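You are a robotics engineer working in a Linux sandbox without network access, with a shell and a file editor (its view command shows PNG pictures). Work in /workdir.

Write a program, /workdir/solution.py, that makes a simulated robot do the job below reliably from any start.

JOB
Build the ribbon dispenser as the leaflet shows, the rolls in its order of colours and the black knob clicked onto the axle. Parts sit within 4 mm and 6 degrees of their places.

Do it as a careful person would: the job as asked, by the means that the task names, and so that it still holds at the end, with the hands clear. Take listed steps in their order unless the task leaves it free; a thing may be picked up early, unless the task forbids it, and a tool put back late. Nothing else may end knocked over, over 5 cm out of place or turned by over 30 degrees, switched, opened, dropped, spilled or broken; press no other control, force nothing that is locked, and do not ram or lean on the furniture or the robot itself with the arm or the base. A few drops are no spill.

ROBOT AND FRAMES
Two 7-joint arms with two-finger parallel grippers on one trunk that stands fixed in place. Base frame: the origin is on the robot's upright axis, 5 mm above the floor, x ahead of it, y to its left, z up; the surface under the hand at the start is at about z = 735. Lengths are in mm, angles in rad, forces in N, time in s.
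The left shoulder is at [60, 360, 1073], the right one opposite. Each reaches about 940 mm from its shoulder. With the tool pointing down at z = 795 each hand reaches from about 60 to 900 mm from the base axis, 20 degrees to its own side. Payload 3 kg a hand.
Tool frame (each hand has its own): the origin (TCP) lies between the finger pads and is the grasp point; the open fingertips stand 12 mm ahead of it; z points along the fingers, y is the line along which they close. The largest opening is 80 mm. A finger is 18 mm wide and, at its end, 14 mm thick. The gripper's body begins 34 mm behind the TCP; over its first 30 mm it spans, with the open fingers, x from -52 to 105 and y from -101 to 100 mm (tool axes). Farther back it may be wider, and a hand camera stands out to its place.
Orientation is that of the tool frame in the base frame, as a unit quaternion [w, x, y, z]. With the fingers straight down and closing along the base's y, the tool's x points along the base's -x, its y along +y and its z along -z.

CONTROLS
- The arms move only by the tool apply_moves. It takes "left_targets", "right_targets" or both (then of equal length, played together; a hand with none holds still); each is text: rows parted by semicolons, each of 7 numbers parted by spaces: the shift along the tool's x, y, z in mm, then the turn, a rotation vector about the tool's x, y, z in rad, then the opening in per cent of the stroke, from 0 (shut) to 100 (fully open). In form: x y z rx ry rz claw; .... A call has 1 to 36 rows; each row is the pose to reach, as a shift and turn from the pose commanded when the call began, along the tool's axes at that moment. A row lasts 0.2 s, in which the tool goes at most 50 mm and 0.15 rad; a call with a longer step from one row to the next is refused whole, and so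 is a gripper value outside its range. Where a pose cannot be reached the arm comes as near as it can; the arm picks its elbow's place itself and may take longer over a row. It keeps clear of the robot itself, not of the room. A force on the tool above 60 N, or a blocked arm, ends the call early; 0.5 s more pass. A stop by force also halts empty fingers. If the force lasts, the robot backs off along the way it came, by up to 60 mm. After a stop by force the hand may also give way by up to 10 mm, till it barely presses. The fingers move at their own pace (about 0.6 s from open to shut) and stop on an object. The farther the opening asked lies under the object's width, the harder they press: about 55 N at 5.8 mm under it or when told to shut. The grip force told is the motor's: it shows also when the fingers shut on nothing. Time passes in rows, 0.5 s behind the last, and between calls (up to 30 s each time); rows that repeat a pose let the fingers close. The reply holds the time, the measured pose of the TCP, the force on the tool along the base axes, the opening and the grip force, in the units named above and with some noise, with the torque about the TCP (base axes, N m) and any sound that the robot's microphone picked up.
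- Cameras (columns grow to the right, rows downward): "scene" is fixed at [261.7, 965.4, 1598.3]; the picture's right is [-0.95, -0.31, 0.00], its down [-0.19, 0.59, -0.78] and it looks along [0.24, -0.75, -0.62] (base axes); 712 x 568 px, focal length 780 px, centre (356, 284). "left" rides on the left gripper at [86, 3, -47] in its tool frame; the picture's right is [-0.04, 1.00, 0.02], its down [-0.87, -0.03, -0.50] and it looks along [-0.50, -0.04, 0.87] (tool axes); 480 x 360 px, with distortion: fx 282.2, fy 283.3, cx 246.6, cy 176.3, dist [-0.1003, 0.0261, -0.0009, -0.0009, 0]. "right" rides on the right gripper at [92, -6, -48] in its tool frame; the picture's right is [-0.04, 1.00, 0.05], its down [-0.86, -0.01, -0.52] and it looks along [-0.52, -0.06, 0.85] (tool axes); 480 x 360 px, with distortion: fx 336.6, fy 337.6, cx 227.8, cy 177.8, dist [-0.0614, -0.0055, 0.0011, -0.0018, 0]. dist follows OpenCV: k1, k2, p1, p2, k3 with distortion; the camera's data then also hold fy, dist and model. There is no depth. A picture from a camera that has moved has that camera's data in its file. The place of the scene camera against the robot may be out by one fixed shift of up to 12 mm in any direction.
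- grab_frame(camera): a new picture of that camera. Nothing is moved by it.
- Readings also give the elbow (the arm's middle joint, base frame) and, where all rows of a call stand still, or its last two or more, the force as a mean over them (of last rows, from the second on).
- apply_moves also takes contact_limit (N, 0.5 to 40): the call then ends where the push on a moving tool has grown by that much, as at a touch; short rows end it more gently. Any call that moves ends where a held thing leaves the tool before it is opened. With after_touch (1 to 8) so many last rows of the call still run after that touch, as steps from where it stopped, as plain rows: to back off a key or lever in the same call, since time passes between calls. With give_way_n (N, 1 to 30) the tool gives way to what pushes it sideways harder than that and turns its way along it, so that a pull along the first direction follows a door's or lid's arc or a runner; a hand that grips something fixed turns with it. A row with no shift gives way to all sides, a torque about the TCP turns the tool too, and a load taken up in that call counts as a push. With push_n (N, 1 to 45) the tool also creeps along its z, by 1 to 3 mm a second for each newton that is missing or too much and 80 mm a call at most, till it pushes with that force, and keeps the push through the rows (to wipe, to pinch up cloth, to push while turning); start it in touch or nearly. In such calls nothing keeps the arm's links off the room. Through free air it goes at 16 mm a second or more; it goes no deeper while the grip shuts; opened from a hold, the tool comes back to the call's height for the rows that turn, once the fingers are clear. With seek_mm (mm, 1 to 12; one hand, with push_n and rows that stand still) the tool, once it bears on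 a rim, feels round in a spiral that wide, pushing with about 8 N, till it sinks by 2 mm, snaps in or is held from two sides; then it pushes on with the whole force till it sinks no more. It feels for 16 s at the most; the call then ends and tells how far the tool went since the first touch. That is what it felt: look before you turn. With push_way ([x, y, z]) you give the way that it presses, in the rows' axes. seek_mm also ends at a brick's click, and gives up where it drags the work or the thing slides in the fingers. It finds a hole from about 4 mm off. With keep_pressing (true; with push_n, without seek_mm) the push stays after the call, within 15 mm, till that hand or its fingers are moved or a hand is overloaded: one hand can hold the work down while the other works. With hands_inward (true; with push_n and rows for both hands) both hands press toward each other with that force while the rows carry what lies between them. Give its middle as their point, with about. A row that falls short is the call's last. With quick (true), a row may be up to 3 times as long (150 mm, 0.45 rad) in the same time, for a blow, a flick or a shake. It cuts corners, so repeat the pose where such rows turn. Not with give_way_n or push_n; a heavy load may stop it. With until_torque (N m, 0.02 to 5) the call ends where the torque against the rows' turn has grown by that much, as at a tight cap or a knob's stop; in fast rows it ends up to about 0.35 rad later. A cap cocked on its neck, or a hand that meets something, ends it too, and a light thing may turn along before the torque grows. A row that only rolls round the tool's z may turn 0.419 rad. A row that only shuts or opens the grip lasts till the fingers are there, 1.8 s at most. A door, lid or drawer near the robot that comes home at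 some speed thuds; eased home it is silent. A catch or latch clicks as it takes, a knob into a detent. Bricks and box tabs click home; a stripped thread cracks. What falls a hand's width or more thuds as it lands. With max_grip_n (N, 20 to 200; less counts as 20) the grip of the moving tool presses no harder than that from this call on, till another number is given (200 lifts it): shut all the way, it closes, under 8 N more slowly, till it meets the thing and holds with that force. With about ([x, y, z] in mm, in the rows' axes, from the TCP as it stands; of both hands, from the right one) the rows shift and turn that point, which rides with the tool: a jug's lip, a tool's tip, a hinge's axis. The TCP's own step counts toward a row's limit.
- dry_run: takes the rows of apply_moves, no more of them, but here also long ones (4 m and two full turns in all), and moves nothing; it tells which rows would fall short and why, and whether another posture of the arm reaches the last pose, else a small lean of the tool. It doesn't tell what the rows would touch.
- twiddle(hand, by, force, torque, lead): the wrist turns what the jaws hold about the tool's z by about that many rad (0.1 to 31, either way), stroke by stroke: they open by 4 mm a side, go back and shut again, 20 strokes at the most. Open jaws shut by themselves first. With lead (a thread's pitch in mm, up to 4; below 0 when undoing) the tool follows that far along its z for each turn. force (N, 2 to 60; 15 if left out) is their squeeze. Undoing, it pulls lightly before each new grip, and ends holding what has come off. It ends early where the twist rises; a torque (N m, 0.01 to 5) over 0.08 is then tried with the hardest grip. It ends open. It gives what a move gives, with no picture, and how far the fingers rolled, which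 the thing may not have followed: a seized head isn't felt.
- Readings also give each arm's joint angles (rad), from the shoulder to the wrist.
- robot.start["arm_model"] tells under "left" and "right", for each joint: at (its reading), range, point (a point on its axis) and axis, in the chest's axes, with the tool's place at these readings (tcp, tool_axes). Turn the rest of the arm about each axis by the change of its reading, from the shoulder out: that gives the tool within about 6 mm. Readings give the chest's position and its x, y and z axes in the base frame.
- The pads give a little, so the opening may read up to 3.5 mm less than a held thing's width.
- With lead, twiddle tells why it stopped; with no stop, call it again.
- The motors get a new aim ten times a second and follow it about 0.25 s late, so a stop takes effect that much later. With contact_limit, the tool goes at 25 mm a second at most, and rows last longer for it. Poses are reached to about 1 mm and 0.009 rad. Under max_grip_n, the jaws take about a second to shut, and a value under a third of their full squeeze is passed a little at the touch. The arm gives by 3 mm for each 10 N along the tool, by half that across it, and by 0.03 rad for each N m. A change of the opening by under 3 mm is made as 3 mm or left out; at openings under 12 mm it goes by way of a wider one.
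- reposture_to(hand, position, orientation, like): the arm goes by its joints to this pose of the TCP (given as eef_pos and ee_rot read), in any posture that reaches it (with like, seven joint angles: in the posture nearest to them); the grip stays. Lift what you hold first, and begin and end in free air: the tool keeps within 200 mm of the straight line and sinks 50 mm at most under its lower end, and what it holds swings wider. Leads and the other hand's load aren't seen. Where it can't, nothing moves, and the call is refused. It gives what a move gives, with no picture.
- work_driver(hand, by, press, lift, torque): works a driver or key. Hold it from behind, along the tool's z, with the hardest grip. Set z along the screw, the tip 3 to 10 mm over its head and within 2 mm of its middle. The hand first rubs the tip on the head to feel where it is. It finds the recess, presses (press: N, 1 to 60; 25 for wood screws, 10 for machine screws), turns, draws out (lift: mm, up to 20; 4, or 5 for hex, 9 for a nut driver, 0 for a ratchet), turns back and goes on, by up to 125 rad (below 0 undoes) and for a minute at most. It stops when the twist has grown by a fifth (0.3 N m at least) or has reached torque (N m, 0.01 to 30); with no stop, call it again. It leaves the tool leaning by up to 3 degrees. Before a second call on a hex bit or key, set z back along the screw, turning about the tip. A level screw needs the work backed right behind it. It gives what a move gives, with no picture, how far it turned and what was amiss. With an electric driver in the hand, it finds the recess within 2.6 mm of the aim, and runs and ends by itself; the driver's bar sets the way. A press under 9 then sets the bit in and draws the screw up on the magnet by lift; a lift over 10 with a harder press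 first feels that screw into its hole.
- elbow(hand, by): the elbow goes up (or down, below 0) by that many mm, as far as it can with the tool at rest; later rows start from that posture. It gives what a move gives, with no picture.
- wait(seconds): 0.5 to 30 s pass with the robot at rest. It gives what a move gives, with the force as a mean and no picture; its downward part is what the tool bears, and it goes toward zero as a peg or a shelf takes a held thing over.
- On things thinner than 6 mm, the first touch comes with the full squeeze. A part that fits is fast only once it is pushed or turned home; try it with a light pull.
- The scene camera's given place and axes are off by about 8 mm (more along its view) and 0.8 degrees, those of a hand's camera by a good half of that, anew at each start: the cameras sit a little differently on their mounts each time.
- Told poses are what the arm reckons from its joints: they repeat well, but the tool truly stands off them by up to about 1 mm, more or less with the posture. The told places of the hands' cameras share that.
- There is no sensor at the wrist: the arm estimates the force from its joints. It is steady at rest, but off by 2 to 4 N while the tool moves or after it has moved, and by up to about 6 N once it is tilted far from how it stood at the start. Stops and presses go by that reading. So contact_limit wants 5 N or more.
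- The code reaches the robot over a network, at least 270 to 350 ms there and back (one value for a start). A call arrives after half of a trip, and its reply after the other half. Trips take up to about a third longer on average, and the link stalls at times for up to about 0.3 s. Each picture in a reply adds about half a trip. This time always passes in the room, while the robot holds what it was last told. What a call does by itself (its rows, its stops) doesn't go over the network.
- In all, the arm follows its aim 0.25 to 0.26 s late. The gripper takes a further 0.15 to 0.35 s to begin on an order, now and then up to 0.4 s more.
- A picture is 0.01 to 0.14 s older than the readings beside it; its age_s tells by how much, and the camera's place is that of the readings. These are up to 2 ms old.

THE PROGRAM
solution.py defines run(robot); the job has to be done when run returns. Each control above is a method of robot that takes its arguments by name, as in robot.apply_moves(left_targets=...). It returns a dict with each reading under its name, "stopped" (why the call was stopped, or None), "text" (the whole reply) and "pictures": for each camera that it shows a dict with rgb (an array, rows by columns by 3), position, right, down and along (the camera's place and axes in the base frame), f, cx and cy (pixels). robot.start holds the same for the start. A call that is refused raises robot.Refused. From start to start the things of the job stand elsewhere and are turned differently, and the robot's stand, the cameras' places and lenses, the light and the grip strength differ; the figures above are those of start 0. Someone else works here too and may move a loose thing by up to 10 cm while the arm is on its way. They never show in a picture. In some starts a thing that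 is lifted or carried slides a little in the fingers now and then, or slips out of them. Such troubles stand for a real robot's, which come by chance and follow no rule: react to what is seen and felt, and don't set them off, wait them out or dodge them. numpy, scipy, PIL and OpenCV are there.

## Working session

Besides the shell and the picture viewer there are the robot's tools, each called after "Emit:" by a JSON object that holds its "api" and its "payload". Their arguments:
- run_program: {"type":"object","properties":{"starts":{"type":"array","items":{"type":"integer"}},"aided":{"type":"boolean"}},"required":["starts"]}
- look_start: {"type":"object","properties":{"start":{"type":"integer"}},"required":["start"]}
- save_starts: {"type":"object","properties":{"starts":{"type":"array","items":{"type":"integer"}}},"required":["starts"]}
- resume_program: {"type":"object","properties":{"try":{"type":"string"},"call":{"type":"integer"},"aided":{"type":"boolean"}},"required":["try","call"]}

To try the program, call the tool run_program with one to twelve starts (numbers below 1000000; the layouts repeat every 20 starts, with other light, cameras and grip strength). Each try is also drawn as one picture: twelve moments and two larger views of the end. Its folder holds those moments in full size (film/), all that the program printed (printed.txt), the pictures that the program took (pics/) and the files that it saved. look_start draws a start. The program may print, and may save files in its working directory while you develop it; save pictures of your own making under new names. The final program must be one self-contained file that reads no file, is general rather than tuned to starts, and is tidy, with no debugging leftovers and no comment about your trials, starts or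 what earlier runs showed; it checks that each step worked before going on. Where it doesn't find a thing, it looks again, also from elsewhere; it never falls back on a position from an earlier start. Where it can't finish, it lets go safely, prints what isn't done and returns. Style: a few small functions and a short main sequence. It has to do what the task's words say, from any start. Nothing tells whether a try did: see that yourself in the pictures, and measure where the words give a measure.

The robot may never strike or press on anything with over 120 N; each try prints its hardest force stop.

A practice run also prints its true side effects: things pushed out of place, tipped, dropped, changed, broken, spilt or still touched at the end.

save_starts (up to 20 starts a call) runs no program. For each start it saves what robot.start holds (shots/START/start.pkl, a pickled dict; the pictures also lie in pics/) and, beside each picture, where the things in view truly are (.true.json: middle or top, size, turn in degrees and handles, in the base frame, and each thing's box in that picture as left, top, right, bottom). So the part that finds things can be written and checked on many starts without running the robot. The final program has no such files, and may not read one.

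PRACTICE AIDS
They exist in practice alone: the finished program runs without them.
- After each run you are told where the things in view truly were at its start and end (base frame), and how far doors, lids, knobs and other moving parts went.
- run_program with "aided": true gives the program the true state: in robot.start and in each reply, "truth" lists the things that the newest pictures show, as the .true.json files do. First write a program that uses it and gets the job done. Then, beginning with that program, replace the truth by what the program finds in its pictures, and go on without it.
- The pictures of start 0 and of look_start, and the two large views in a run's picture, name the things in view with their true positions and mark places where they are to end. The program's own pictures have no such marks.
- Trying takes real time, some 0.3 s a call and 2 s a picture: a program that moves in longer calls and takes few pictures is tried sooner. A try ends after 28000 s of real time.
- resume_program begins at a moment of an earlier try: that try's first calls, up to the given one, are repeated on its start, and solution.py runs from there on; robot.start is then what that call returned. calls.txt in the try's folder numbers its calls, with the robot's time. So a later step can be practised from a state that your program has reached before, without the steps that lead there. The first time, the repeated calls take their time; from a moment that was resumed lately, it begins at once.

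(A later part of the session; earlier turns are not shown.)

```bash
cd /workdir && cat src/70_plan.py src/80_hand.py src/90_steps.py; cat dev/debug.py dev/res.py dev/lg.sh dev/mk.sh dev/common.py
```

```text
# ---------------------------------------------------------------- choosing grasps and places

REGRASP = 12.0


def effort(arm, relief, tools, width):
    """What it costs an arm to open or close its hand at each of these poses; infinite where it cannot."""
    lean, tilt = np.degrees(np.arccos(-0.9999 * tools[..., 2, 2])), np.abs(tools[..., 2, 1])
    cost = np.where((lean < 68) & (tilt < 0.55), (lean / 35) ** 2 + 25 * tilt, np.inf)
    cost[cost > cost.min(-1, keepdims=True) + 3] = np.inf
    cost[cost < np.inf] += arm.strain(tools[cost < np.inf])
    for ground, penalty in ((relief, np.inf), (relief.roomy, 2)):
        cost[cost < np.inf] += np.where(ground.clears(tools[cost < np.inf], hand_points(width), 0.6), 0, penalty)
    return cost


def holds(bench, relief, part, poses, grips):
    """For each arm, grasp and pose of a part: the least effort, and the twin of the pose that gives it."""
    alike = poses[..., None, :, :] @ np.array(part.twins)
    costs = np.array([[effort(arm, relief, alike @ grasp, width) + cost for grasp, width, cost in grips]
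                      for arm in bench.arms])
    return costs.min(-1), np.array(part.twins)[costs.argmin(-1)]


def on_table(bench, points):
    """Whether points lie between the things known to stand on the table."""
    standing = np.vstack([body.corners[:, :2] for body in (bench.base, bench.leaflet, *bench.boards)])
    lines = ConvexHull(standing).equations
    return (points[..., :2] @ lines[:, :2].T + lines[:, 2]).max(-1) < -25


def free_places(bench, part, relief, turns, step):
    """Poses in which a part would lie on level ground with room around it."""
    grid = np.mgrid[420:850:step, -450:451:step, 0:1].reshape(3, -1).T
    grid, places = grid[on_table(bench, grid)], []
    for pose in turns:
        poses = np.array([shift(*point) for point in grid]) @ pose
        flat = np.float32(carry(pose, part.points[::3]) * [1, 1, 0] @ pose[:3, :3])
        low, high = -relief.gaps(poses, flat).max(1), -relief.wide.gaps(poses, flat).min(1)
        poses[:, 2, 3] = high - carry(pose, part.shape.corners)[:, 2].min()
        places += list(poses[high - low < 0.5])
    return np.reshape(places, (-1, 4, 4))


def stopovers(bench, part, relief):
    """Places to put a part down for a new grasp; first as it will lie there, then tilted either way."""
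    turns = [turn(Z, yaw) @ rest for yaw in range(0, 360, 30) for rest in part.rests[:2]
             if yaw == 0 or not (part.round and abs(rest[2, 0]) > 0.9)]
    lying = free_places(bench, part, relief, turns, 50)
    lying = lying[np.argsort(np.hypot(lying[:, 0, 3] - 550, lying[:, 1, 3] / 2), kind="stable")[:30 * len(turns)]]
    stops = np.array([lying @ turn(Y, tilt) for tilt in dict.fromkeys((0, -part.tipping, part.tipping))])
    lowest = (stops[..., 2, :3] @ part.shape.corners.T).min(-1)
    stops[..., 2, 3] += lowest[0] - lowest
    return stops


Move = collections.namedtuple("Move", "arm start end width lies")


def plan(bench, part, path, arms):
    """The next move toward having a part in one of the arms, held so that it can follow a path.

    The move ends at the end of the path, or else at a stopover, and then tells how the part lies there.
    """
    relief, held = bench.relief(part), part.holder in bench.arms
    grips = part.grasps + [(inv(part.offset), part.width, 0)] if held else part.grasps
    costs, twins = holds(bench, relief, part, np.array([part.pose, *path]), grips)
    if held:
        costs[..., 0] = np.inf
        costs[bench.arms.index(part.holder), -1, 0] = 0
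    onward = finish = costs[..., 1:].max(2) + [[0 if arm in arms else np.inf] for arm in bench.arms]
    if np.isinf(costs[..., 0] + finish).all():
        stops = stopovers(bench, part, relief)
        there, turned = holds(bench, relief, part, stops, grips)
        for _ in range(3):
            via = there + REGRASP + (there[:, :, 0] + onward[..., None]).min((0, 1))
            via[:, :, 1:] += 1
            onward = np.minimum(finish, via.min((2, 3), initial=np.inf))
    choice = cheapest(costs[..., 0] + onward, part)
    arm, (grasp, width, _) = bench.arms[choice[0]], grips[choice[1]]
    start = part.pose @ twins[choice][0] @ grasp
    if finish[choice] < np.inf:
        return Move(arm, start, path[-1] @ twins[choice][-1] @ grasp, width, None)
    stop = cheapest(via[choice], part)
    return Move(arm, start, stops[stop] @ turned[choice][stop] @ grasp, width, stops[0, stop[1]])


def cheapest(costs, part):
    if np.isinf(costs).all():
        raise Trouble(f"no way was found to take the {part.name}")
    return np.unravel_index(np.argmin(costs), costs.shape)


def building_site(bench):
    """Where the base faces the robot, within reach of both hands and with room at its ends."""
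    base, relief = bench.base, bench.relief(bench.base)
    sites = free_places(bench, base, relief, [turn(Z, yaw) for yaw in range(-130, -49, 5)], 10)
    lanes = np.float32([(x, y, 20) for x in range(-170, 350, 6) for y in range(-45, 46, 9)])
    cost = np.abs(heading(sites[:, :3, 0]) + 90) / 15 + 6 * ~relief.clears(sites, lanes)
    for arm in bench.arms:
        far_end = sites[:, :3, 3] + 60 * arm.sign * sites[:, :3, 0]
        cost += (np.maximum(np.linalg.norm((far_end - arm.shoulder)[:, :2], axis=1) - 700, 0) / 50) ** 2
    cost += np.abs(sites[:, 0, 3] - 610) / 70 + ~relief.grown(35).clears(sites, base.points, -1)
    return sites[np.argmin(cost)] if len(sites) else base.pose


# ---------------------------------------------------------------- handling parts

LYING = np.array([5, 5, 0.3, 0.003, 0.003, 0.1])
IN_HAND = np.array([3, 0.5, 3, 0.03, 0.1, 0.03])


def leeway_of(body, leeway, axes=SAME):
    """A leeway given along other axes, in the body's own."""
    return (np.abs(inv(body.pose) @ axes)[:3, :3] @ leeway.reshape(2, 3).T).T.ravel()


def above(bench, pose):
    return shift(z=max(45, bench.table + 130 - pose[2, 3])) @ pose


def pick(bench, part, move):
    """Look at a part once more from above, then take it and lift it."""
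    arm, expected = move.arm, part.pose
    bench.park(bench.other(arm))
    arm.opening = STROKE
    bench.travel(arm, above(bench, move.start), move.start)
    fit({part: leeway_of(part, LYING)}, [bench.picture(arm)], bench.besides(part))
    log("pick", part.name, part.support, gap(expected, part.pose))
    if part.support < 0.6 or max(gap(expected, part.pose)) > 4:
        raise Trouble(f"the {part.name} is not where it was seen")
    tool, arm.opening, part.width = part.pose @ inv(expected) @ move.start, move.width + PLAY, move.width
    arm.go(shift(z=40) @ tool)
    arm.go(tool, contact_limit=8)
    arm.grip(0)
    log("width", arm.width, part.width)
    if abs(arm.width - part.width) > 5:
        raise Trouble(f"the fingers did not close on the {part.name}")
    part.holder, part.offset = arm, inv(tool) @ part.pose
    arm.go(shift(z=30) @ tool, stride=0.2)


def lower(bench, arm, pose):
    """Bring what an arm holds to a pose, gently over the last stretch."""
    bench.travel(arm, shift(z=25) @ pose, pose)
    return arm.move(pose, contact_limit=8)


def release(arm, part):
    part.pass_to(None)
    arm.grip(part.width + PLAY)
    arm.go(shift(z=40) @ arm.aim, stride=0.3)
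    arm.opening = STROKE


def fetch(bench, part, path, arms):
    """Get a part into one of the arms so that it can follow the path; returns that arm."""
    for _ in range(10):
        move = plan(bench, part, path, arms)
        log("plan", part.name, move)
        if part.holder is not move.arm:
            pick(bench, part, move)
        if move.lies is None:
            part.offset = inv(move.end) @ path[-1]
            return move.arm
        lower(bench, move.arm, move.end)
        release(move.arm, part)
        part.pose = move.lies
        seek(bench, part)
        if part.pose[:3, 0] @ move.lies[:3, 0] < -0.5:
            part.pose = part.pose @ HALF_TURN
    raise Trouble(f"the {part.name} could not be turned into the right grasp")


def sight_up(bench, arm, part, point, directions):
    """Measure a held part against the base, with the arm's own camera and the other one."""
    watcher = bench.other(arm)
    views = [bench.picture(arm)]
    views += [bench.look(watcher, point, ways, past=[arm.hand(), *bench.besides(part)]) for ways in directions]
    before = bench.base.pose, part.pose
    fit({bench.base: LYING, part: leeway_of(part, IN_HAND, arm.pose)}, views, bench.things)
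    log("sight", part.name, bench.base.support, part.support, between(before[0], bench.base.pose), between(before[1], part.pose))


# ---------------------------------------------------------------- the leaflet's steps

AXLE_SHORT = 16.0


def at_seat(bench, part, short):
    """The pose of a part that is so many mm short of its seat."""
    return bench.base.pose @ shift(*(-short * part.way_in)) @ part.seat


def tool_at(bench, part, short):
    return at_seat(bench, part, short) @ inv(part.offset)


def press(bench, arm, part, force, **options):
    way = (inv(arm.aim) @ bench.base.pose)[:3, :3] @ part.way_in
    arm.send([arm.aim] * 5, push_n=force, push_way=way.tolist(), **options)
    log("press", between(at_seat(bench, part, 0), part.pose), arm.force, bench.other(arm).force)


def set_out(bench, base):
    site = building_site(bench)
    arm = fetch(bench, base, [site], bench.arms)
    lower(bench, arm, site @ inv(base.offset))
    release(arm, base)
    fit({base: LYING}, bench.look_around(arm, site[:3, 3], (-50, 50), 190), bench.things)
    log("site", base.support, between(site, base.pose))


def put_in(bench, part):
    arm = fetch(bench, part, [at_seat(bench, part, short) for short in (part.lead, 0)], bench.arms)
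    lower(bench, arm, tool_at(bench, part, part.lead + 3))
    closing = arm.pose[:3, 1]
    sight_up(bench, arm, part, part.pose[:3, 3] - 20 * Z * isinstance(part, Cheek), [] if isinstance(part, Roll) else [(closing, -closing)])
    arm.go(tool_at(bench, part, part.lead - 2))
    arm.move(tool_at(bench, part, -1), contact_limit=8)
    log("in", part.name, between(at_seat(bench, part, 0), part.pose), arm.force)
    if gap(at_seat(bench, part, 0), part.pose)[0] > 4:
        press(bench, arm, part, 12, seek_mm=3)
    release(arm, part)
    check(bench, arm, part)


def check(bench, arm, part):
    bench.park(bench.other(arm))
    part.holder, part.offset = bench.base, part.seat
    fit({bench.base: LYING, part: LOOSE}, bench.look_around(arm, part.pose[:3, 3], (-40, 40), 170), bench.things)
    log("check", part.name, bench.base.support, part.support, between(part.seat, part.offset))
    part.offset = part.seat


def thread(bench, axle):
    arm = fetch(bench, axle, [at_seat(bench, axle, short) for short in np.linspace(axle.lead, AXLE_SHORT, 12)], [bench.right])
    lower(bench, arm, tool_at(bench, axle, axle.lead + 3))
    across = bench.base.pose[:3, 1]
    sight_up(bench, arm, axle, carry(axle.pose, -85 * X), [(-Z,), (across, -across)])
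    arm.go(tool_at(bench, axle, axle.lead - 3))
    for short in (axle.lead - 30, 100, AXLE_SHORT):
        arm.move(tool_at(bench, axle, short), contact_limit=8)
        log("in", between(at_seat(bench, axle, 0), axle.pose), arm.force)
        before = bench.base.pose
        fit({bench.base: LYING}, [bench.picture(bench.left)], bench.things)
        log("base", bench.base.support, between(before, bench.base.pose))
    release(arm, axle)
    back_up(bench, axle)
    arm.go(shift(*(10 * bench.base.pose[:3, 0])) @ arm.aim)
    arm.opening = STROKE
    check(bench, arm, axle)


def back_up(bench, axle):
    """Push the axle's head home with the side of the shut fingers, and stay behind it."""
    behind = shift(axle.shape.corners[:, 0].max() + 9, 0, 2) @ aimed(180)
    bench.right.grip(0)
    lower(bench, bench.right, at_seat(bench, axle, AXLE_SHORT + 8) @ behind)
    bench.right.move(at_seat(bench, axle, -0.5) @ behind, contact_limit=10)


def click_on(bench, knob):
    arm = fetch(bench, knob, [at_seat(bench, knob, short) for short in (knob.lead, 2)], [bench.left])
    lower(bench, arm, tool_at(bench, knob, knob.lead + 3))
    across = bench.base.pose[:3, 1]
    sight_up(bench, arm, knob, carry(knob.pose, 9 * X), [(across, -across)])
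    arm.go(tool_at(bench, knob, knob.lead - 3))
    back_up(bench, next(thing for thing in bench.things if isinstance(thing, Axle)))
    checkpoint(bench)
    arm.move(tool_at(bench, knob, 0), contact_limit=6)
    log("in", between(at_seat(bench, knob, 0), knob.pose), arm.force)
    press(bench, arm, knob, 45, seek_mm=3)
    release(arm, knob)
    bench.right.go(shift(*(10 * bench.base.pose[:3, 0])) @ bench.right.aim)
    bench.right.opening = STROKE
    check(bench, arm, knob)


def persist(step, bench, part):
    for _ in range(4):
        try:
            return step(bench, part)
        except Trouble as trouble:
            log("TROUBLE", trouble)
            if part.holder in bench.arms and abs(part.holder.width - part.width) > 5:
                part.pass_to(None)
            if not part.holder:
                for arm in bench.arms:
                    arm.opening = STROKE
                seek(bench, part)
    raise Trouble(f"the {part.name} is not in place")


def run(robot):
    bench = Bench(robot)
    parts = bench.parts = survey(bench)
    checkpoint(bench)
    persist(set_out, bench, bench.base)
    for part in parts:
        if part.holder is not bench.base:
            checkpoint(bench)
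            persist({Axle: thread, Knob: click_on}.get(type(part), put_in), bench, part)
    bench.park(*bench.arms)
    checkpoint(bench)


# ================= development hooks
import pickle, time, os, sys, json
np.set_printoptions(precision=2, suppress=True, linewidth=250)
DBG = dict(calls=0, truth=[], n=0, shots=[], bench=None, clock=0)
def desc(a, T):
    yaw = heading(T[:3, 1]) - 90; l = turn(Z, -yaw) @ T
    return f"{a.side[0]}({T[0,3]:.0f},{T[1,3]:.0f},{T[2,3]:.0f} y{yaw:.0f} l{np.degrees(np.arctan2(l[2,0],-l[0,0])):.0f} d{a.wrist(T)[0]:.0f} r{a.wrist(T)[2]:.0f})"
def fmt(v):
    if isinstance(v, Move): return f"w{v.width} {desc(v.arm,v.start)}>{desc(v.arm,v.end)}" + (" via" if v.lies is not None else "")
    if isinstance(v, np.ndarray) and v.shape == (6,): return str(np.r_[v[:3], np.degrees(v[3:])].round(1))
    if isinstance(v, (float, np.floating)): return "%.2f" % v
    if isinstance(v, tuple): return "(" + " ".join(map(fmt, v)) + ")"
    return str(v)
def log(*a):
    with open("log.txt", "a") as f: f.write(f"[{DBG['calls']} {DBG['clock']:.0f}s] " + " ".join(map(fmt, a)) + "\n")
class Spy:
    def __init__(self, robot): self.r = robot; self.start = robot.start; self.Refused = robot.Refused
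    def __getattr__(self, name):
        f = getattr(self.r, name)
        def call(**k):
            DBG["calls"] += 1
            r = f(**k)
            DBG["clock"] = r.get("clock", DBG["clock"])
            if name == "grab_frame":
                DBG["truth"] = r.get("truth", []); b = DBG["bench"]
                DBG["shots"].append((DBG["calls"], k["camera"], [(a.pose, a.width) for a in b.arms]))
            elif name == "dry_run":
                if "every row" not in r["text"]: log("   dry:", r["text"][:260].replace("\n", " "))
            else:
                extra = [l for l in r["text"].split("\n") if not l.startswith(("left_", "right_", "clock", "chest", "left joints", "right joints"))]
                if r["stopped"] or "reach" in r["text"] or "sound" in r["text"].lower() or "push_n" in k: log("   move:", {x: y for x, y in k.items() if "targets" not in x and x != "push_way"}, " | ".join(extra).replace("the commanded pose now lies on the row's line, as far along as the tool got", "").replace("the force on the tool changed by as much as was asked", "touch").replace("the commanded pose is now the measured one", "")[:420])
            return r
        return call
_init = Bench.__init__
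def _binit(self, robot): _init(self, Spy(robot)); DBG["bench"] = self
Bench.__init__ = _binit
def truth_error(p):
    ts = [t for t in DBG["truth"] if p.name.split()[-1] in t["name"]]
    c = p.corners; own = (p.shape.corners.max(0) + p.shape.corners.min(0)) / 2
    return min((carry(p.pose, own) - t["centre"] for t in ts), key=np.linalg.norm).round(1) if ts else None
def overlay(tag, bodies, views, others):
    ims = []
    for v in views[:4]:
        im = cv2.resize(np.uint8(np.clip(v.image[..., ::-1] * 190, 0, 255)), None, fx=1.6, fy=1.6, interpolation=cv2.INTER_CUBIC)
        for b in bodies:
            P, _, m, w = sight(b, v, {*bodies, *others} - {b}, 2)
            if len(P):
                for p, e, w1 in zip(v.project(P), m, w): cv2.circle(im, tuple((((p + .5) * 1.6 - .5) * 8).astype(int)), 5, (255, 0, 0) if w1 < .3 else (0, 255, 0) if abs(e) < .8 else (0, 0, 255), -1, cv2.LINE_AA, 3)
        ims.append(im[::-1, ::-1])
    if len(ims) == 3: ims.append(ims[0] * 0)
    DBG["n"] += 1
    if ims: cv2.imwrite(f"f{DBG['calls']:03d}_{tag.replace(' ','_')}.jpg", np.vstack([np.hstack(ims[i:i + 2]) for i in range(0, len(ims), 2)]), [cv2.IMWRITE_JPEG_QUALITY, 80])
_fit = fit
def fit(leeways, views, others=(), *a, **k):
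    r = _fit(leeways, views, others, *a, **k)
    ps = [p for p in leeways if isinstance(p, Part)]
    if ps:
        overlay(ps[-1].name, ps, views, others)
        if DBG["truth"]: log("   truth", *[(p.name, truth_error(p)) for p in ps])
    return r
_find = find
def find(bench, body, views, *a, **k):
    t = time.process_time(); r = _find(bench, body, views, *a, **k); name = getattr(body, "name", "fixture")
    log("find", name, r, body.support, body.score, body.pose[:3, 3].round(1), body.pose[:3, 0], "%.0fs" % (time.process_time() - t), truth_error(body) if name != "fixture" else "")
    if name != "fixture" and (not r or a[1] != 230): overlay("find " + name, [body], [v for v in views if v.shows(body.pose[:3, 3])], bench.things)
    return r
def checkpoint(bench):
    parts = bench.parts; bench.robot.wait(seconds=0.5)
    def who(h): return None if h is None else getattr(h, "side", "base")
    st = dict(table=bench.table, scale=parts[0].lead / type(parts[0]).lead, order=[list(HUES).index(p.name.split()[0]) for p in parts[2:8]],
              arms=[(a.aim, a.opening, a.camera.error, a.camera.grey, a.camera.mount) for a in bench.arms],
              things=[(t.offset, who(t.holder), getattr(t, "width", 0)) for t in [bench.base, bench.leaflet, *bench.boards, *parts]])
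    DBG.setdefault("ck", {})[DBG["calls"]] = st
    pickle.dump((DBG["ck"], DBG["shots"]), open("ck.pkl", "wb")); log("checkpoint")

def restore(bench, st):
    s = st["scale"]; bench.table = st["table"]
    for a, (aim, op, err, grey, mount) in zip(bench.arms, st["arms"]): a.aim, a.opening, a.camera.error, a.camera.grey, a.camera.mount = aim, op, err, grey, mount
    bench.base, bench.leaflet, bench.boards = Base(s), Body(leaflet_shape()), [Body(roll_board_shape().scaled(s)), Body(parts_board_shape().scaled(s))]
    parts = [Cheek(s, -1), Cheek(s, 1), *[Roll(s, c, i) for i, c in enumerate(st["order"])], Axle(s), Knob(s), Rail(s)]
    bench.things = [bench.base, bench.leaflet, *bench.boards, *parts]
    for t, (off, who, w) in zip(bench.things, st["things"]): t.offset, t.holder, t.width = off, who and getattr(bench, who), w
    return parts

_run0 = run
def run(robot):
    try: _run0(robot)
    except Exception:
        import traceback; log(traceback.format_exc()); print("CRASH", traceback.format_exc()[-200:])
    log("cpu", time.process_time())
# res.py rundir call : build a solution that restores the state at that checkpoint
import sys,pickle,base64,os
ck=pickle.load(open(f'/workdir/runs/{sys.argv[1]}/ck.pkl','rb'))[0]; st=ck[int(sys.argv[2])]
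open('/tmp/res_tail.py','w').write(f'''
import base64
_ST = pickle.loads(base64.b64decode({base64.b64encode(pickle.dumps(st))!r}))
survey = lambda bench: restore(bench, _ST)
DBG["calls"] = {sys.argv[2]}
if {int(sys.argv[2])>min(ck) or len(sys.argv)>4}: set_out = lambda *a: None
_run = run
def run(robot):
    robot.start["pictures"] = {{s: dict(right=X, down=Y, along=Z, position=X) for s in ("left", "right")}}
    _run(robot)
''')
os.system('/workdir/dev/mk.sh '+' '.join(sys.argv[3:4])+' /tmp/res_tail.py')
#!/bin/bash
# lg.sh run [from-pattern]
sed -n "/${2:-checkpoint}/,\$p" /workdir/runs/$1/log.txt | cut -c1-330 | awk '/dry:/{if(p)next;p=1;print;next}{p=0;print}'
#!/bin/bash
cd /workdir; cat src/*.py dev/debug.py "$@" > solution.py; python3 dev/undef.py
import glob,pickle,time,sys,os
os.environ['OMP_NUM_THREADS']='1'; os.environ['OPENBLAS_NUM_THREADS']='1'
for f in sorted(glob.glob('/workdir/src/*.py')): exec(compile(open(f).read(),f,'exec'))
cv2.setNumThreads(1)
np.set_printoptions(precision=2,suppress=True,linewidth=200)
def load(path):
    sh,tr=pickle.load(open(path+'/shots.pkl','rb'))
    cams={'left':Camera(None),'right':Camera(None)}; vs=[]
    for tag,side,pic,hs in sh:
        if side=='right': hs=hs[::-1]
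        v=View(pic,cams[side],[Body(hand_shape(round(w),3),p) for p,w in hs]); v.tag,v.side,v.rgb=tag,side,pic['rgb']; vs.append(v)
    return vs,tr,cams
def draw(v,bodies,sc=2,others=()):
    im=cv2.resize(np.ascontiguousarray(v.rgb[...,::-1]),None,fx=sc,fy=sc,interpolation=cv2.INTER_CUBIC)
    v.sway=getattr(v,'last_sway',v.sway)
    for b in bodies:
        P,_,m,w=sight(b,v,{*bodies,*others}-{b},2)
        if len(P):
          for p,e,w1 in zip(v.project(P),m,w): cv2.circle(im,tuple((((p+.5)*sc-.5)*8).astype(int)),5,(255,0,0) if w1<.3 else (0,255,0) if abs(e)<.8 else (0,0,255),-1,cv2.LINE_AA,3)
    v.sway=np.zeros(6)
    return np.ascontiguousarray(im[::-1,::-1])
def tile(ims,nc,path):
    ims=list(ims)
    while len(ims)%nc: ims.append(ims[0]*0)
    cv2.imwrite(path,np.vstack([np.hstack(ims[i:i+nc]) for i in range(0,len(ims),nc)]))
def RUN(s): return f'/workdir/runs/00{8+(int(s)>9)}_start{s}'
def loadc(s):
    path=RUN(s); vs,tr,cams=load(path); sc,bp,er=pickle.load(open(path+'/cal.pkl','rb'))
    for k in cams: cams[k].error=er[k]
    return vs,tr,sc,bp
```

```bash
cd /workdir && cat runs/012_start11/log.txt | cut -c1-260 | awk '/dry:/{if(p)next;p=1;print;next}{p=0;print}' | grep -v -e width | head -90
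```

```text
[24 32s] find fixture True 0.78 0.58 [ 751.  -161.9  750.7] [-0.84 -0.55 -0.  ] 7s 
[24 32s] find fixture True 0.92 0.62 [1042.2 -222.9  742.6] [ 0.12 -0.99  0.  ] 2s 
[60 100s] find fixture True 0.73 0.52 [730.3 161.  746.5] [-0.08 -1.   -0.  ] 5s 
[60 100s] find fixture True 0.81 0.56 [ 731.6 -434.8  746.4] [-0.03 -1.    0.  ] 4s 
[81 154s] find purple roll True 0.75 0.44 [783.3  93.6 777.8] [-0.09 -1.    0.01] 4s [ 0.3  0.6 -0.2]
[81 154s] find yellow roll True 0.79 0.45 [678.8 177.2 778. ] [-0.09 -1.    0.02] 3s [-0.2  0.2  0. ]
[81 154s] find blue roll True 0.82 0.50 [791.5 193.5 777.9] [-0.08 -1.   -0.  ] 3s [ 0.5  0.5 -0.1]
[81 154s] find red roll True 0.76 0.37 [787.2 143.6 777.8] [-0.08 -1.    0.  ] 3s [ 0.2  0.6 -0.2]
[81 154s] find orange roll True 0.77 0.46 [674.6 127.6 778.2] [ 0.07  1.   -0.01] 3s [-0.4  0.6  0.2]
[81 154s] find green roll True 0.76 0.33 [682.8 228.  778. ] [0.07 1.   0.03] 3s [-0.2  1.   0. ]
[92 190s] find left cheek True 0.86 0.45 [ 807.6 -414.3  786. ] [-0.16  0.99 -0.  ] 4s [ 0.6  0.8 -0.7]
[92 190s] find right cheek False 0.54 0.46 [ 717.6 -198.1  784.1] [-0.82  0.17  0.54] 3s [-86.5 218.2  -3.8]
[92 190s] find rail True 0.92 0.55 [ 606.9 -470.   763.2] [-0.25 -0.97 -0.02] 3s [0.9 1.  0.2]
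[92 190s] find knob True 0.72 0.41 [ 832.8 -517.9  757.1] [ 0.04 -0.   -1.  ] 3s [ 0.8  0.1 -2.9]
[92 190s] find axle False 0.61 0.62 [ 712.  -437.3  762.8] [-0.03 -1.   -0.01] 3s [ 0.   0.7 -1.2]
[93 207s] checkpoint
[93 207s] plan base w57 r(760,-163,768 y33 l15 d698 r-30)>r(620,-100,768 y75 l15 d573 r-2)
[96 211s]    truth (base [0.2 0.2 0.5])
[96 211s] pick base 0.96 (0.14 0.21)
[111 240s]    truth (base [-0.   0.3  0.9])
[111 240s] site 0.95 [-0.2 -0.6  0.6  0.2  0.1 -0. ]
[112 242s] checkpoint
[112 242s] plan left cheek w9 r(808,-414,807 y9 l-0 d664 r-32)>r(641,-20,811 y-195 l0 d586 r90)
[115 246s]    truth (left cheek [ 0.4  0.9 -0.4])
[115 246s] pick left cheek 0.87 (0.31 0.27)
[123 262s]    move: {'contact_limit': 8} stopped in row 1 (right hand): touch; 
[127 269s]    truth (base [0.1 0.3 0.5]) (left cheek [ 0.3  0.9 31.1])
[127 269s] sight left cheek 0.75 0.28 [-0.   0.2 -0.4  0.1 -0.1 -0. ] [-0.4  0.6 -0.8 -0.8  1.1  1.6]
[129 272s]    move: {'contact_limit': 8} stops so far: 1, the hardest at 80 N | stopped in row 1 (right hand): the force on the tool passed its limit at 80 N (the readings are from after the stop); 
[129 272s] in left cheek [-6.4  4.4 37.7  0.5  0.8  0.1] [1.4 0.8 5.6]
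[130 289s]    move: {'push_n': 12, 'seek_mm': 3} the right tool went since the first touch: [-0.3, 3.2, -0.3] | stops so far: 1, the hardest at 80 N
[130 289s] press [-9.3  3.1 37.8  0.4  0.5  2.9] [0.63 1.06 8.38] [2.1 1.  1.6]
[141 311s]    truth (base [0.3 0.6 0.5]) (left cheek [ -2.5  -4.7 -12.5])
[141 311s] check left cheek 0.92 0.38 [-1.1 -0.1 -0.1 -1.7 -0.3  4. ]
[142 314s] checkpoint
[142 314s] plan right cheek w54 r(730,-193,801 y-1 l4 d638 r-69)>r(598,-179,811 y75 l-30 d444 r37)
[145 318s]    truth (right cheek [  77.8 -181.6  -18.7])
[145 318s] pick right cheek 0.01 (1.76 0.12)
[145 318s] TROUBLE the right cheek is not where it was seen
[151 328s] find right cheek False 0.20 0.03 [ 668.1 -172.6  818. ] [-0.46 -0.88  0.12] 1s [  23.7 -157.6   16.2]
[160 343s] find right cheek True 0.74 0.47 [ 603.5 -175.1  754.6] [-0.05 -0.05 -1.  ] 2s [ -45.6 -159.7  -52.2]
[166 355s] find right cheek False 0.51 0.37 [ 610.9 -150.6  754.5] [-0.24  0.03 -0.97] 1s [ -38.  -135.1  -51.3]
[190 389s] find right cheek True 0.70 0.51 [ 607.1 -151.2  761.2] [ 0.01 -0.01 -1.  ] 7s [ -35.4 -132.1  -45.8]
[196 404s] find right cheek True 0.77 0.38 [ 606.3 -140.3  760.5] [-0.07  0.03 -1.  ] 1s [ -36.4 -121.2  -46.4]
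[196 404s] TROUBLE no way was found to take the right cheek
[202 417s] find right cheek True 0.67 0.33 [ 603.  -155.4  757.4] [-0.12  0.03 -0.99] 1s [ -42.4 -146.5  -49.6]
[202 417s] TROUBLE no way was found to take the right cheek
[208 428s] find right cheek True 0.77 0.36 [ 606.3 -140.5  759.6] [-0.08 -0.01 -1.  ] 1s [ -36.3 -121.4  -47.5]
[208 428s] TROUBLE no way was found to take the right cheek
[214 441s] find right cheek True 0.66 0.36 [ 615.7 -106.7  757.9] [-0.1   0.04 -0.99] 1s [-29.6 -97.9 -49.2]
[214 441s] Traceback (most recent call last):
  File "solution.py", line 1451, in run
    try: _run0(robot)
         ~~~~~^^^^^^^
  File "solution.py", line 1360, in run
    persist({Axle: thread, Knob: click_on}.get(type(part), put_in), bench, part)
    ~~~~~~~^^^^^^^^^^^^^^^^^^^^^^^^^^^^^^^^^^^^^^^^^^^^^^^^^^^^^^^^^^^^^^^^^^^^^
  File "solution.py", line 1349, in persist
    raise Trouble(f"the {part.name} is not in place")
<run_path>.Trouble: the right cheek is not in place

[214 441s] cpu 88.24
```

```bash
cd /workdir && dev/lg.sh 012_start14 "find" | cut -c1-230 | grep -v -e truth -e width | head -120; ls runs/012_start14 | head -100 | tr '\n' ' '
```

```text
[24 37s] find fixture True 0.77 0.60 [779.6 -53.  744.5] [-0.46 -0.89  0.  ] 7s 
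[24 37s] find fixture True 0.93 0.59 [1077.4  -99.   738.5] [ 0.04 -1.   -0.  ] 2s 
[59 106s] find fixture True 0.78 0.56 [754.7 225.5 742.7] [-0.11 -0.99 -0.  ] 4s 
[59 106s] find fixture True 0.73 0.60 [ 775.6 -430.2  742.6] [ 0.01 -1.    0.  ] 3s 
[80 162s] find purple roll True 0.78 0.45 [696.6 193.2 774.8] [-0.11 -0.99  0.01] 4s [-0.4  0.2 -0.2]
[80 162s] find orange roll True 0.74 0.40 [813.6 205.7 774.5] [ 0.15  0.99 -0.01] 3s [-0.4 -0.3 -0.5]
[80 162s] find blue roll True 0.78 0.50 [819.6 257.6 774.4] [-0.11 -0.99 -0.  ] 3s [-0.4 -0.4 -0.6]
[80 162s] find yellow roll True 0.80 0.41 [702.4 244.7 774.8] [-0.12 -0.99  0.01] 3s [-0.6 -0.3 -0.2]
[80 162s] find green roll True 0.73 0.38 [807.8 154.2 774.3] [ 0.12  0.99 -0.01] 3s [-0.2 -0.8 -0.7]
[80 162s] find red roll True 0.71 0.35 [708.1 296.3 774.6] [0.11 0.99 0.  ] 3s [-0.9 -0.7 -0.4]
[91 197s] find left cheek True 0.84 0.55 [ 862.2 -460.4  782.9] [-0.02  1.   -0.01] 4s [ 0.2 -0.4 -0.6]
[91 197s] find right cheek True 0.86 0.53 [ 861.3 -380.4  783. ] [-0.01  1.   -0.  ] 3s [-0.7 -0.4 -0.5]
[91 197s] find rail True 0.98 0.77 [ 669.7 -447.   762.2] [-0.04 -1.    0.  ] 3s [-0.3  0.   0.2]
[91 197s] find knob True 0.89 0.65 [ 877.1 -546.3  752.9] [ 0.04  0.01 -1.  ] 3s [ 0.1 -0.3 -3.1]
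[91 197s] find axle False 0.58 0.62 [ 756.4 -433.8  759.3] [ 0.01 -1.    0.01] 3s [-0.6  0.2 -1.7]
[92 213s] checkpoint
[92 213s] plan base w60 r(784,-56,765 y63 l-15 d671 r4)>r(640,-40,765 y85 l-15 d560 r22)
[95 218s] pick base 0.95 (0.36 0.16)
[110 245s] site 0.93 [-0.1 -0.7  0.4 -0.1  0.1  0.1]
[111 247s] checkpoint
[111 247s] plan left cheek w10 r(862,-460,805 y1 l-15 d677 r-35)>r(647,45,809 y-5 l-15 d592 r-93)
[114 252s] pick left cheek 0.84 (0.68 0.27)
[125 272s] sight left cheek 0.89 0.89 [-0.1  0.  -0.2  0.3 -0.3  0. ] [-0.4 -1.   0.5  0.1 -0.1  0.1]
[127 276s]    move: {'contact_limit': 8} stopped in row 1 (right hand): touch; 
[127 276s] in left cheek [-0.4 -0.3 12.7  0.1  0.2 -0. ] [-0.6  2.7  0.8]
[128 281s]    move: {'push_n': 12, 'seek_mm': 3} the right tool went since the first touch: [-0.2, -2.9, -12.0] | stopped in row 5 (right hand): it sank and bears again, or is held from two sides; 
[128 281s] press [ 2.6 -0.2  0.5  0.   0.1 -0.1] [0.4  1.08 6.07] [ 0.6 -1.9 -1.5]
[138 296s] check left cheek 0.85 0.85 [ 0.1  0.1  0.9 -0.1 -0.2  0.1]
[139 298s] checkpoint
[139 298s] plan right cheek w10 r(861,-380,805 y1 l-15 d669 r-42)>r(631,-127,809 y-5 l-15 d492 r-79)
[142 303s] pick right cheek 0.84 (0.61 0.32)
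[153 324s] sight right cheek 0.92 0.89 [ 0.7 -0.3  0.1  0.2  0.1 -0.1] [ 0.1 -1.5  0.  -0.2 -0.6  0.6]
[155 327s]    move: {'contact_limit': 8} stopped in row 1 (right hand): touch; 
[155 327s] in right cheek [-0.8  0.5 13.  -0.3 -0.1  0.1] [ 0.1  0.6 -0.5]
[156 345s]    move: {'push_n': 12, 'seek_mm': 3} the right tool went since the first touch: [0.6, -3.1, -0.2]
[156 345s] press [ 1.9  1.6  0.6  0.3  0.2 -0. ] [1.12 1.9  6.52] [ 0.8 -0.5 -0.8]
[166 361s] check right cheek 0.89 0.78 [ 0.  -0.8  1.  -0.1 -0.3  0.1]
[167 363s] checkpoint
[167 363s] plan purple roll w50 l(697,193,777 y-97 l16 d589 r-26)>l(648,20,780 y-96 l17 d626 r-11)
[172 372s] pick purple roll 0.79 (0.25 0.51)
[180 386s] sight purple roll 0.87 0.68 [-0.4 -0.4 -0.3  0.  -0.2  0. ] [ 0.3 -0.1  0.2 -0.  -0.1 -0.2]
[182 390s] in purple roll [ 0.1 -0.   0.6 -0.4 -0.1  0.3] [-1.   1.1  3.1]
[190 401s] check purple roll 0.91 0.65 [-0.6  0.   0.7  0.   0.2 -0.5]
[191 403s] checkpoint
[191 403s] plan orange roll w50 l(814,206,777 y-99 l-0 d687 r-42)>l(645,-5,780 y-96 l-0 d608 r-19)
[194 408s] pick orange roll 0.70 (1.29 0.48)
[202 422s] sight orange roll 0.80 0.69 [ 0.  -0.1 -0.1  0.1 -0.1  0. ] [ 0.1 -0.   1.1  0.   1.   0.6]
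[204 426s] in orange roll [ 0.2  0.1  0.8 -0.3 -0.2  0.1] [ 0.  -0.1  1.3]
[212 437s] check orange roll 0.91 0.65 [ 0.6 -0.1  0.9  0.   1.8  1.7]
[213 439s] checkpoint
[213 439s] plan blue roll w50 l(820,258,776 y-96 l-17 d687 r-55)>l(642,-31,780 y-96 l-17 d598 r-30)
[216 445s] pick blue roll 0.65 (2.37 0.81)
[224 459s] sight blue roll 0.56 0.65 [ 0.   0.4 -0.   0.  -0.   0.1] [-0.4  0.1  0.9 -0.   0.7 -0.3]
[226 463s] in blue roll [ 0.4 -0.4  0.  -0.4  0.1  0.4] [ 1.2 -1.   1.4]
[234 474s] check blue roll 0.92 0.73 [ 1.3  0.3  0.7 -0.  -1.2 -0.1]
[235 476s] checkpoint
[235 476s] plan yellow roll w50 l(702,245,777 y-97 l17 d579 r-30)>l(640,-57,780 y84 l17 d609 r152)
[238 481s] pick yellow roll 0.76 (3.91 0.32)
[247 501s] sight yellow roll 0.93 0.85 [ 0.1  0.2 -0.1  0.  -0.1 -0. ] [-0.1 -0.2  0.3  0.  -0.2 -0.4]
[249 505s] in yellow roll [ 0.6 -0.2  0.9 -0.2 -0.1  0.2] [-0.7  0.1  3.2]
[258 520s] check yellow roll 0.89 0.68 [ 0.8  0.   0.7  0.  -1.1 -0.8]
[259 523s] checkpoint
[259 523s] plan green roll w50 l(808,154,776 y83 l17 d689 r131)>l(637,-84,780 y84 l17 d621 r154)
[262 527s] pick green roll 0.49 (2.40 4.03)
[262 527s] TROUBLE the green roll is not where it was seen
[269 540s] find green roll True 0.73 0.32 [802.2 154.5 774.3] [ 0.13  0.99 -0.  ] 1s [ 0.2 -0.5 -0.7]
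[269 540s] plan green roll w50 l(802,154,776 y83 l17 d684 r131)>l(637,-84,780 y84 l17 d621 r154)
[272 546s] pick green roll 0.67 (0.34 0.77)
[280 560s] sight green roll 0.91 0.80 [ 0.   0.1 -0.   0.   0.   0.1] [-0.8 -0.1  0.7 -0.   0.8 -0.2]
[282 564s] in green roll [ 1.3 -0.1  0.1 -0.3  0.2  0.3] [ 1.3 -1.7  2. ]
[291 579s] check green roll 0.88 0.77 [ 0.7  0.4  0.5  0.  -0.9 -0.3]
[292 581s] checkpoint
[292 581s] plan red roll w50 l(708,296,777 y-96 l17 d574 r-33)>l(635,-110,780 y84 l17 d634 r156)
[295 586s] pick red roll 0.43 (3.12 3.82)
[295 586s] TROUBLE the red roll is not where it was seen
[301 596s] find red roll True 0.77 0.36 [701.7 297.3 774.9] [0.12 0.99 0.  ] 1s [-0.3 -0.7 -0.1]
[301 596s] plan red roll w50 l(702,297,777 y-97 l17 d567 r-33)>l(635,-110,780 y84 l17 d634 r156)
[305 604s] pick red roll 0.72 (0.25 0.71)
[314 624s] sight red roll 0.85 0.70 [-0.3  0.2 -0.1  0.   0.1 -0.1] [-1.3 -0.1 -1.4 -0.   0.2  0.3]
[316 628s] in red roll [ 1.  -0.4 -0.4 -0.3 -0.   0.3] [ 0.  -0.2  1. ]
[325 643s] check red roll 0.85 0.75 [ 1.   0.2  0.8  0.  -1.  -0.4]
[326 645s] checkpoint
[326 645s] plan axle w22 r(757,-531,762 y-269 l-12 d650 r67)>r(629,-161,780 y84 l-12 d508 r29)
[331 655s] pick axle 0.54 (0.55 0.24)
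[331 655s] TROUBLE the axle is not where it was seen
[338 668s] find axle False 0.60 0.60 [ 759.8 -434.9  748.1] [-0.02 -0.99  0.12] 1s [  2.8  -0.9 -12.9]
[347 683s] find axle False 0.56 0.60 [ 756.5 -433.2  758.8] [ 0.02 -1.    0.  ] 3s [-0.5  0.8 -2.2]
[353 696s] find axle False 0.45 0.55 [ 754.1 -435.   764.8] [ 0.05 -0.99 -0.09] 1s [-2.9 -1.   3.8]
[377 731s] find axle True 0.78 0.68 [ 757.6 -433.8  759.2] [ 0.02 -1.   -0.01] 6s [ 0.6  0.2 -1.8]
[383 746s] find axle False 0.58 0.60 [ 759.4 -434.7  749.2] [-0.02 -0.99  0.12] 1s [  2.4  -0.7 -11.8]
[407 783s] find axle True 0.74 0.67 [ 757.8 -433.8  758.9] [ 0.02 -1.   -0.01] 6s [ 0.8  0.2 -2.1]
[413 799s] find axle False 0.49 0.60 [ 757.  -434.5  756.7] [ 0.01 -1.    0.03] 1s [ 0.  -0.5 -4.3]
[413 799s] Traceback (most recent call last):
  File "solution.py", line 1340, in persist
    return step(bench, part)
  File "solution.py", line 1294, in thread
    arm = fetch(bench, axle, [at_seat(bench, axle, short) for short in np.linspace(axle.lead, AXLE_SHORT, 12)], [bench.right])
  File "solution.py", line 1219, in fetch
    pick(bench, part, move)
    ~~~~^^^^^^^^^^^^^^^^^^^
  File "solution.py", line 1188, in pick
    raise Trouble(f"the {part.name} is not where it was seen")
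<run_path>.Trouble: the axle is not where it was seen

During handling of the above exception, another exception occurred:

Traceback (most recent call last):
  File "solution.py", line 1451, in run
    try: _run0(robot)
         ~~~~~^^^^^^^
  File "solution.py", line 1360, in run
    persist({Axle: thread, Knob: click_on}.get(type(part), put_in), bench, part)
    ~~~~~~~^^^^^^^^^^^^^^^^^^^^^^^^^^^^^^^^^^^^^^^^^^^^^^^^^^^^^^^^^^^^^^^^^^^^^
  File "solution.py", line 1348, in persist
    seek(bench, part)
    ~~~~^^^^^^^^^^^^^
  File "solution.py", line 1055, in seek
    raise Trouble(f"the {part.name} was not found")
<run_path>.Trouble: the axle was not found

calls.txt ck.pkl f091_find_axle.jpg f095_base.jpg f110_base.jpg f114_left_cheek.jpg f125_left_cheek.jpg f138_left_cheek.jpg f142_right_cheek.jpg f153_right_cheek.jpg f166_right_cheek.jpg f172_purple_roll.jpg f180_purple_roll.jpg f190_purple_roll.jpg f194_orange_roll.jpg f202_orange_roll.jpg f212_orange_roll.jpg f216_blue_roll.jpg f224_blue_roll.jpg f234_blue_roll.jpg f238_yellow_roll.jpg f247_yellow_roll.jpg f258_yellow_roll.jpg f262_green_roll.jpg f269_find_green_roll.jpg f272_green_roll.jpg f280_green_roll.jpg f291_green_roll.jpg f295_red_roll.jpg f301_find_red_roll.jpg f305_red_roll.jpg f314_red_roll.jpg f325_red_roll.jpg f331_axle.jpg f338_find_axle.jpg f347_find_axle.jpg f353_find_axle.jpg f377_find_axle.jpg f383_find_axle.jpg f407_find_axle.jpg f413_find_axle.jpg film film.png log.txt pics printed.txt solution.py 
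```

```bash
cd /workdir && ls runs/012_start11 | tr '\n' ' '; python3 dev/mm.py /tmp/a.jpg 0.55 2 0 runs/012_start11/f092_find_right_cheek.jpg runs/012_start11/f127_left_cheek.jpg 2>&1 | tail -3; cat dev/mm.py; sed -n 112,130p runs/012_start11/calls.txt | cut -c1-220
```

```text
calls.txt ck.pkl f092_find_axle.jpg f092_find_right_cheek.jpg f096_base.jpg f111_base.jpg f115_left_cheek.jpg f127_left_cheek.jpg f141_left_cheek.jpg f145_right_cheek.jpg f151_find_right_cheek.jpg f160_find_right_cheek.jpg f166_find_right_cheek.jpg f190_find_right_cheek.jpg f196_find_right_cheek.jpg f202_find_right_cheek.jpg f208_find_right_cheek.jpg f214_find_right_cheek.jpg film film.png log.txt pics printed.txt solution.py import sys,cv2,numpy as np
# mm.py out scale ncols rot files...
out,sc,nc,rot=sys.argv[1],float(sys.argv[2]),int(sys.argv[3]),int(sys.argv[4])
ims=[]
for f in sys.argv[5:]:
    im=cv2.imread(f)
    if im.shape[:2]!=(360,480): im=cv2.resize(im,(480,360),interpolation=cv2.INTER_AREA)
    elif rot: im=im[::-1,::-1]
    im=cv2.resize(im,None,fx=sc,fy=sc,interpolation=cv2.INTER_CUBIC if sc>1 else cv2.INTER_AREA)
    cv2.putText(im,f.split('/')[-1][:-4],(5,16),0,0.5,(0,255,255),1); ims.append(im)
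while len(ims)%nc: ims.append(ims[0]*0)
cv2.imwrite(out,np.vstack([np.hstack(ims[i:i+nc]) for i in range(0,len(ims),nc)]))
112 241.8 s wait
113 242.5 s dry_run
114 245.6 s apply_moves
115 246.0 s grab_frame
116 248.0 s apply_moves
117 250.4 s apply_moves
118 252.1 s apply_moves
119 253.8 s apply_moves
120 254.1 s dry_run
121 259.6 s apply_moves
122 261.0 s apply_moves
123 262.4 s apply_moves
124 262.8 s grab_frame
125 263.4 s dry_run
126 268.8 s apply_moves
127 269.1 s grab_frame
128 270.6 s apply_moves
129 271.9 s apply_moves
130 288.9 s apply_moves
```

View /workdir/runs/012_start11/f127_left_cheek.jpg

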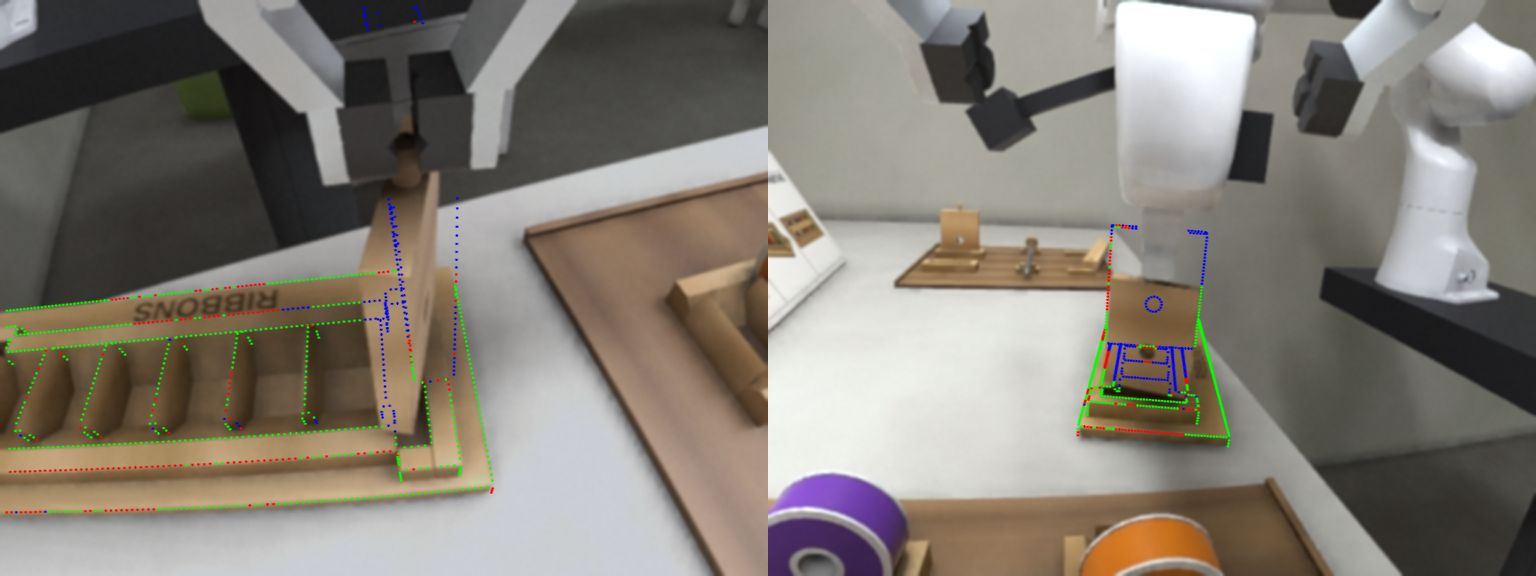

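```bash
cd /workdir && grep -n width runs/012_start11/log.txt | head; cat runs/012_start11/printed.txt | tail -20 | cut -c1-300; ls runs/012_start11/pics | wc -l; ls runs/012_start11/pics | sed -n '50,80p' | tr '\n' ' '; ls runs/012_start11/film
```

```text
20:[99 217s] width 57.50 57
27:[118 252s] width 9.50 9
CRASH ^^^^^^^^^^^^^^^^^^^^^^^^^^^^^^^^^^^^^^^^^^^^^^^^^
  File "solution.py", line 1349, in persist
    raise Trouble(f"the {part.name} is not in place")
<run_path>.Trouble: the right cheek is not in place

130
087_right.png 093_left.json 093_left.png 096_left.json 096_left.png 100_left.json 100_left.png 106_right.json 106_right.png 110_right.json 110_right.png 113_right.json 113_right.png 118_right.json 118_right.png 132_right.json 132_right.png 135_right.json 135_right.png 139_right.json 139_right.png 150_right.json 150_right.png 153_left.json 153_left.png 166_right.json 166_right.png 169_right.json 169_right.png 173_right.json 173_right.png 00_0s.png
01_18s.png
02_42s.png
03_71s.png
04_93s.png
05_128s.png
06_154s.png
07_207s.png
08_248s.png
09_322s.png
10_378s.png
11_441s.png
```

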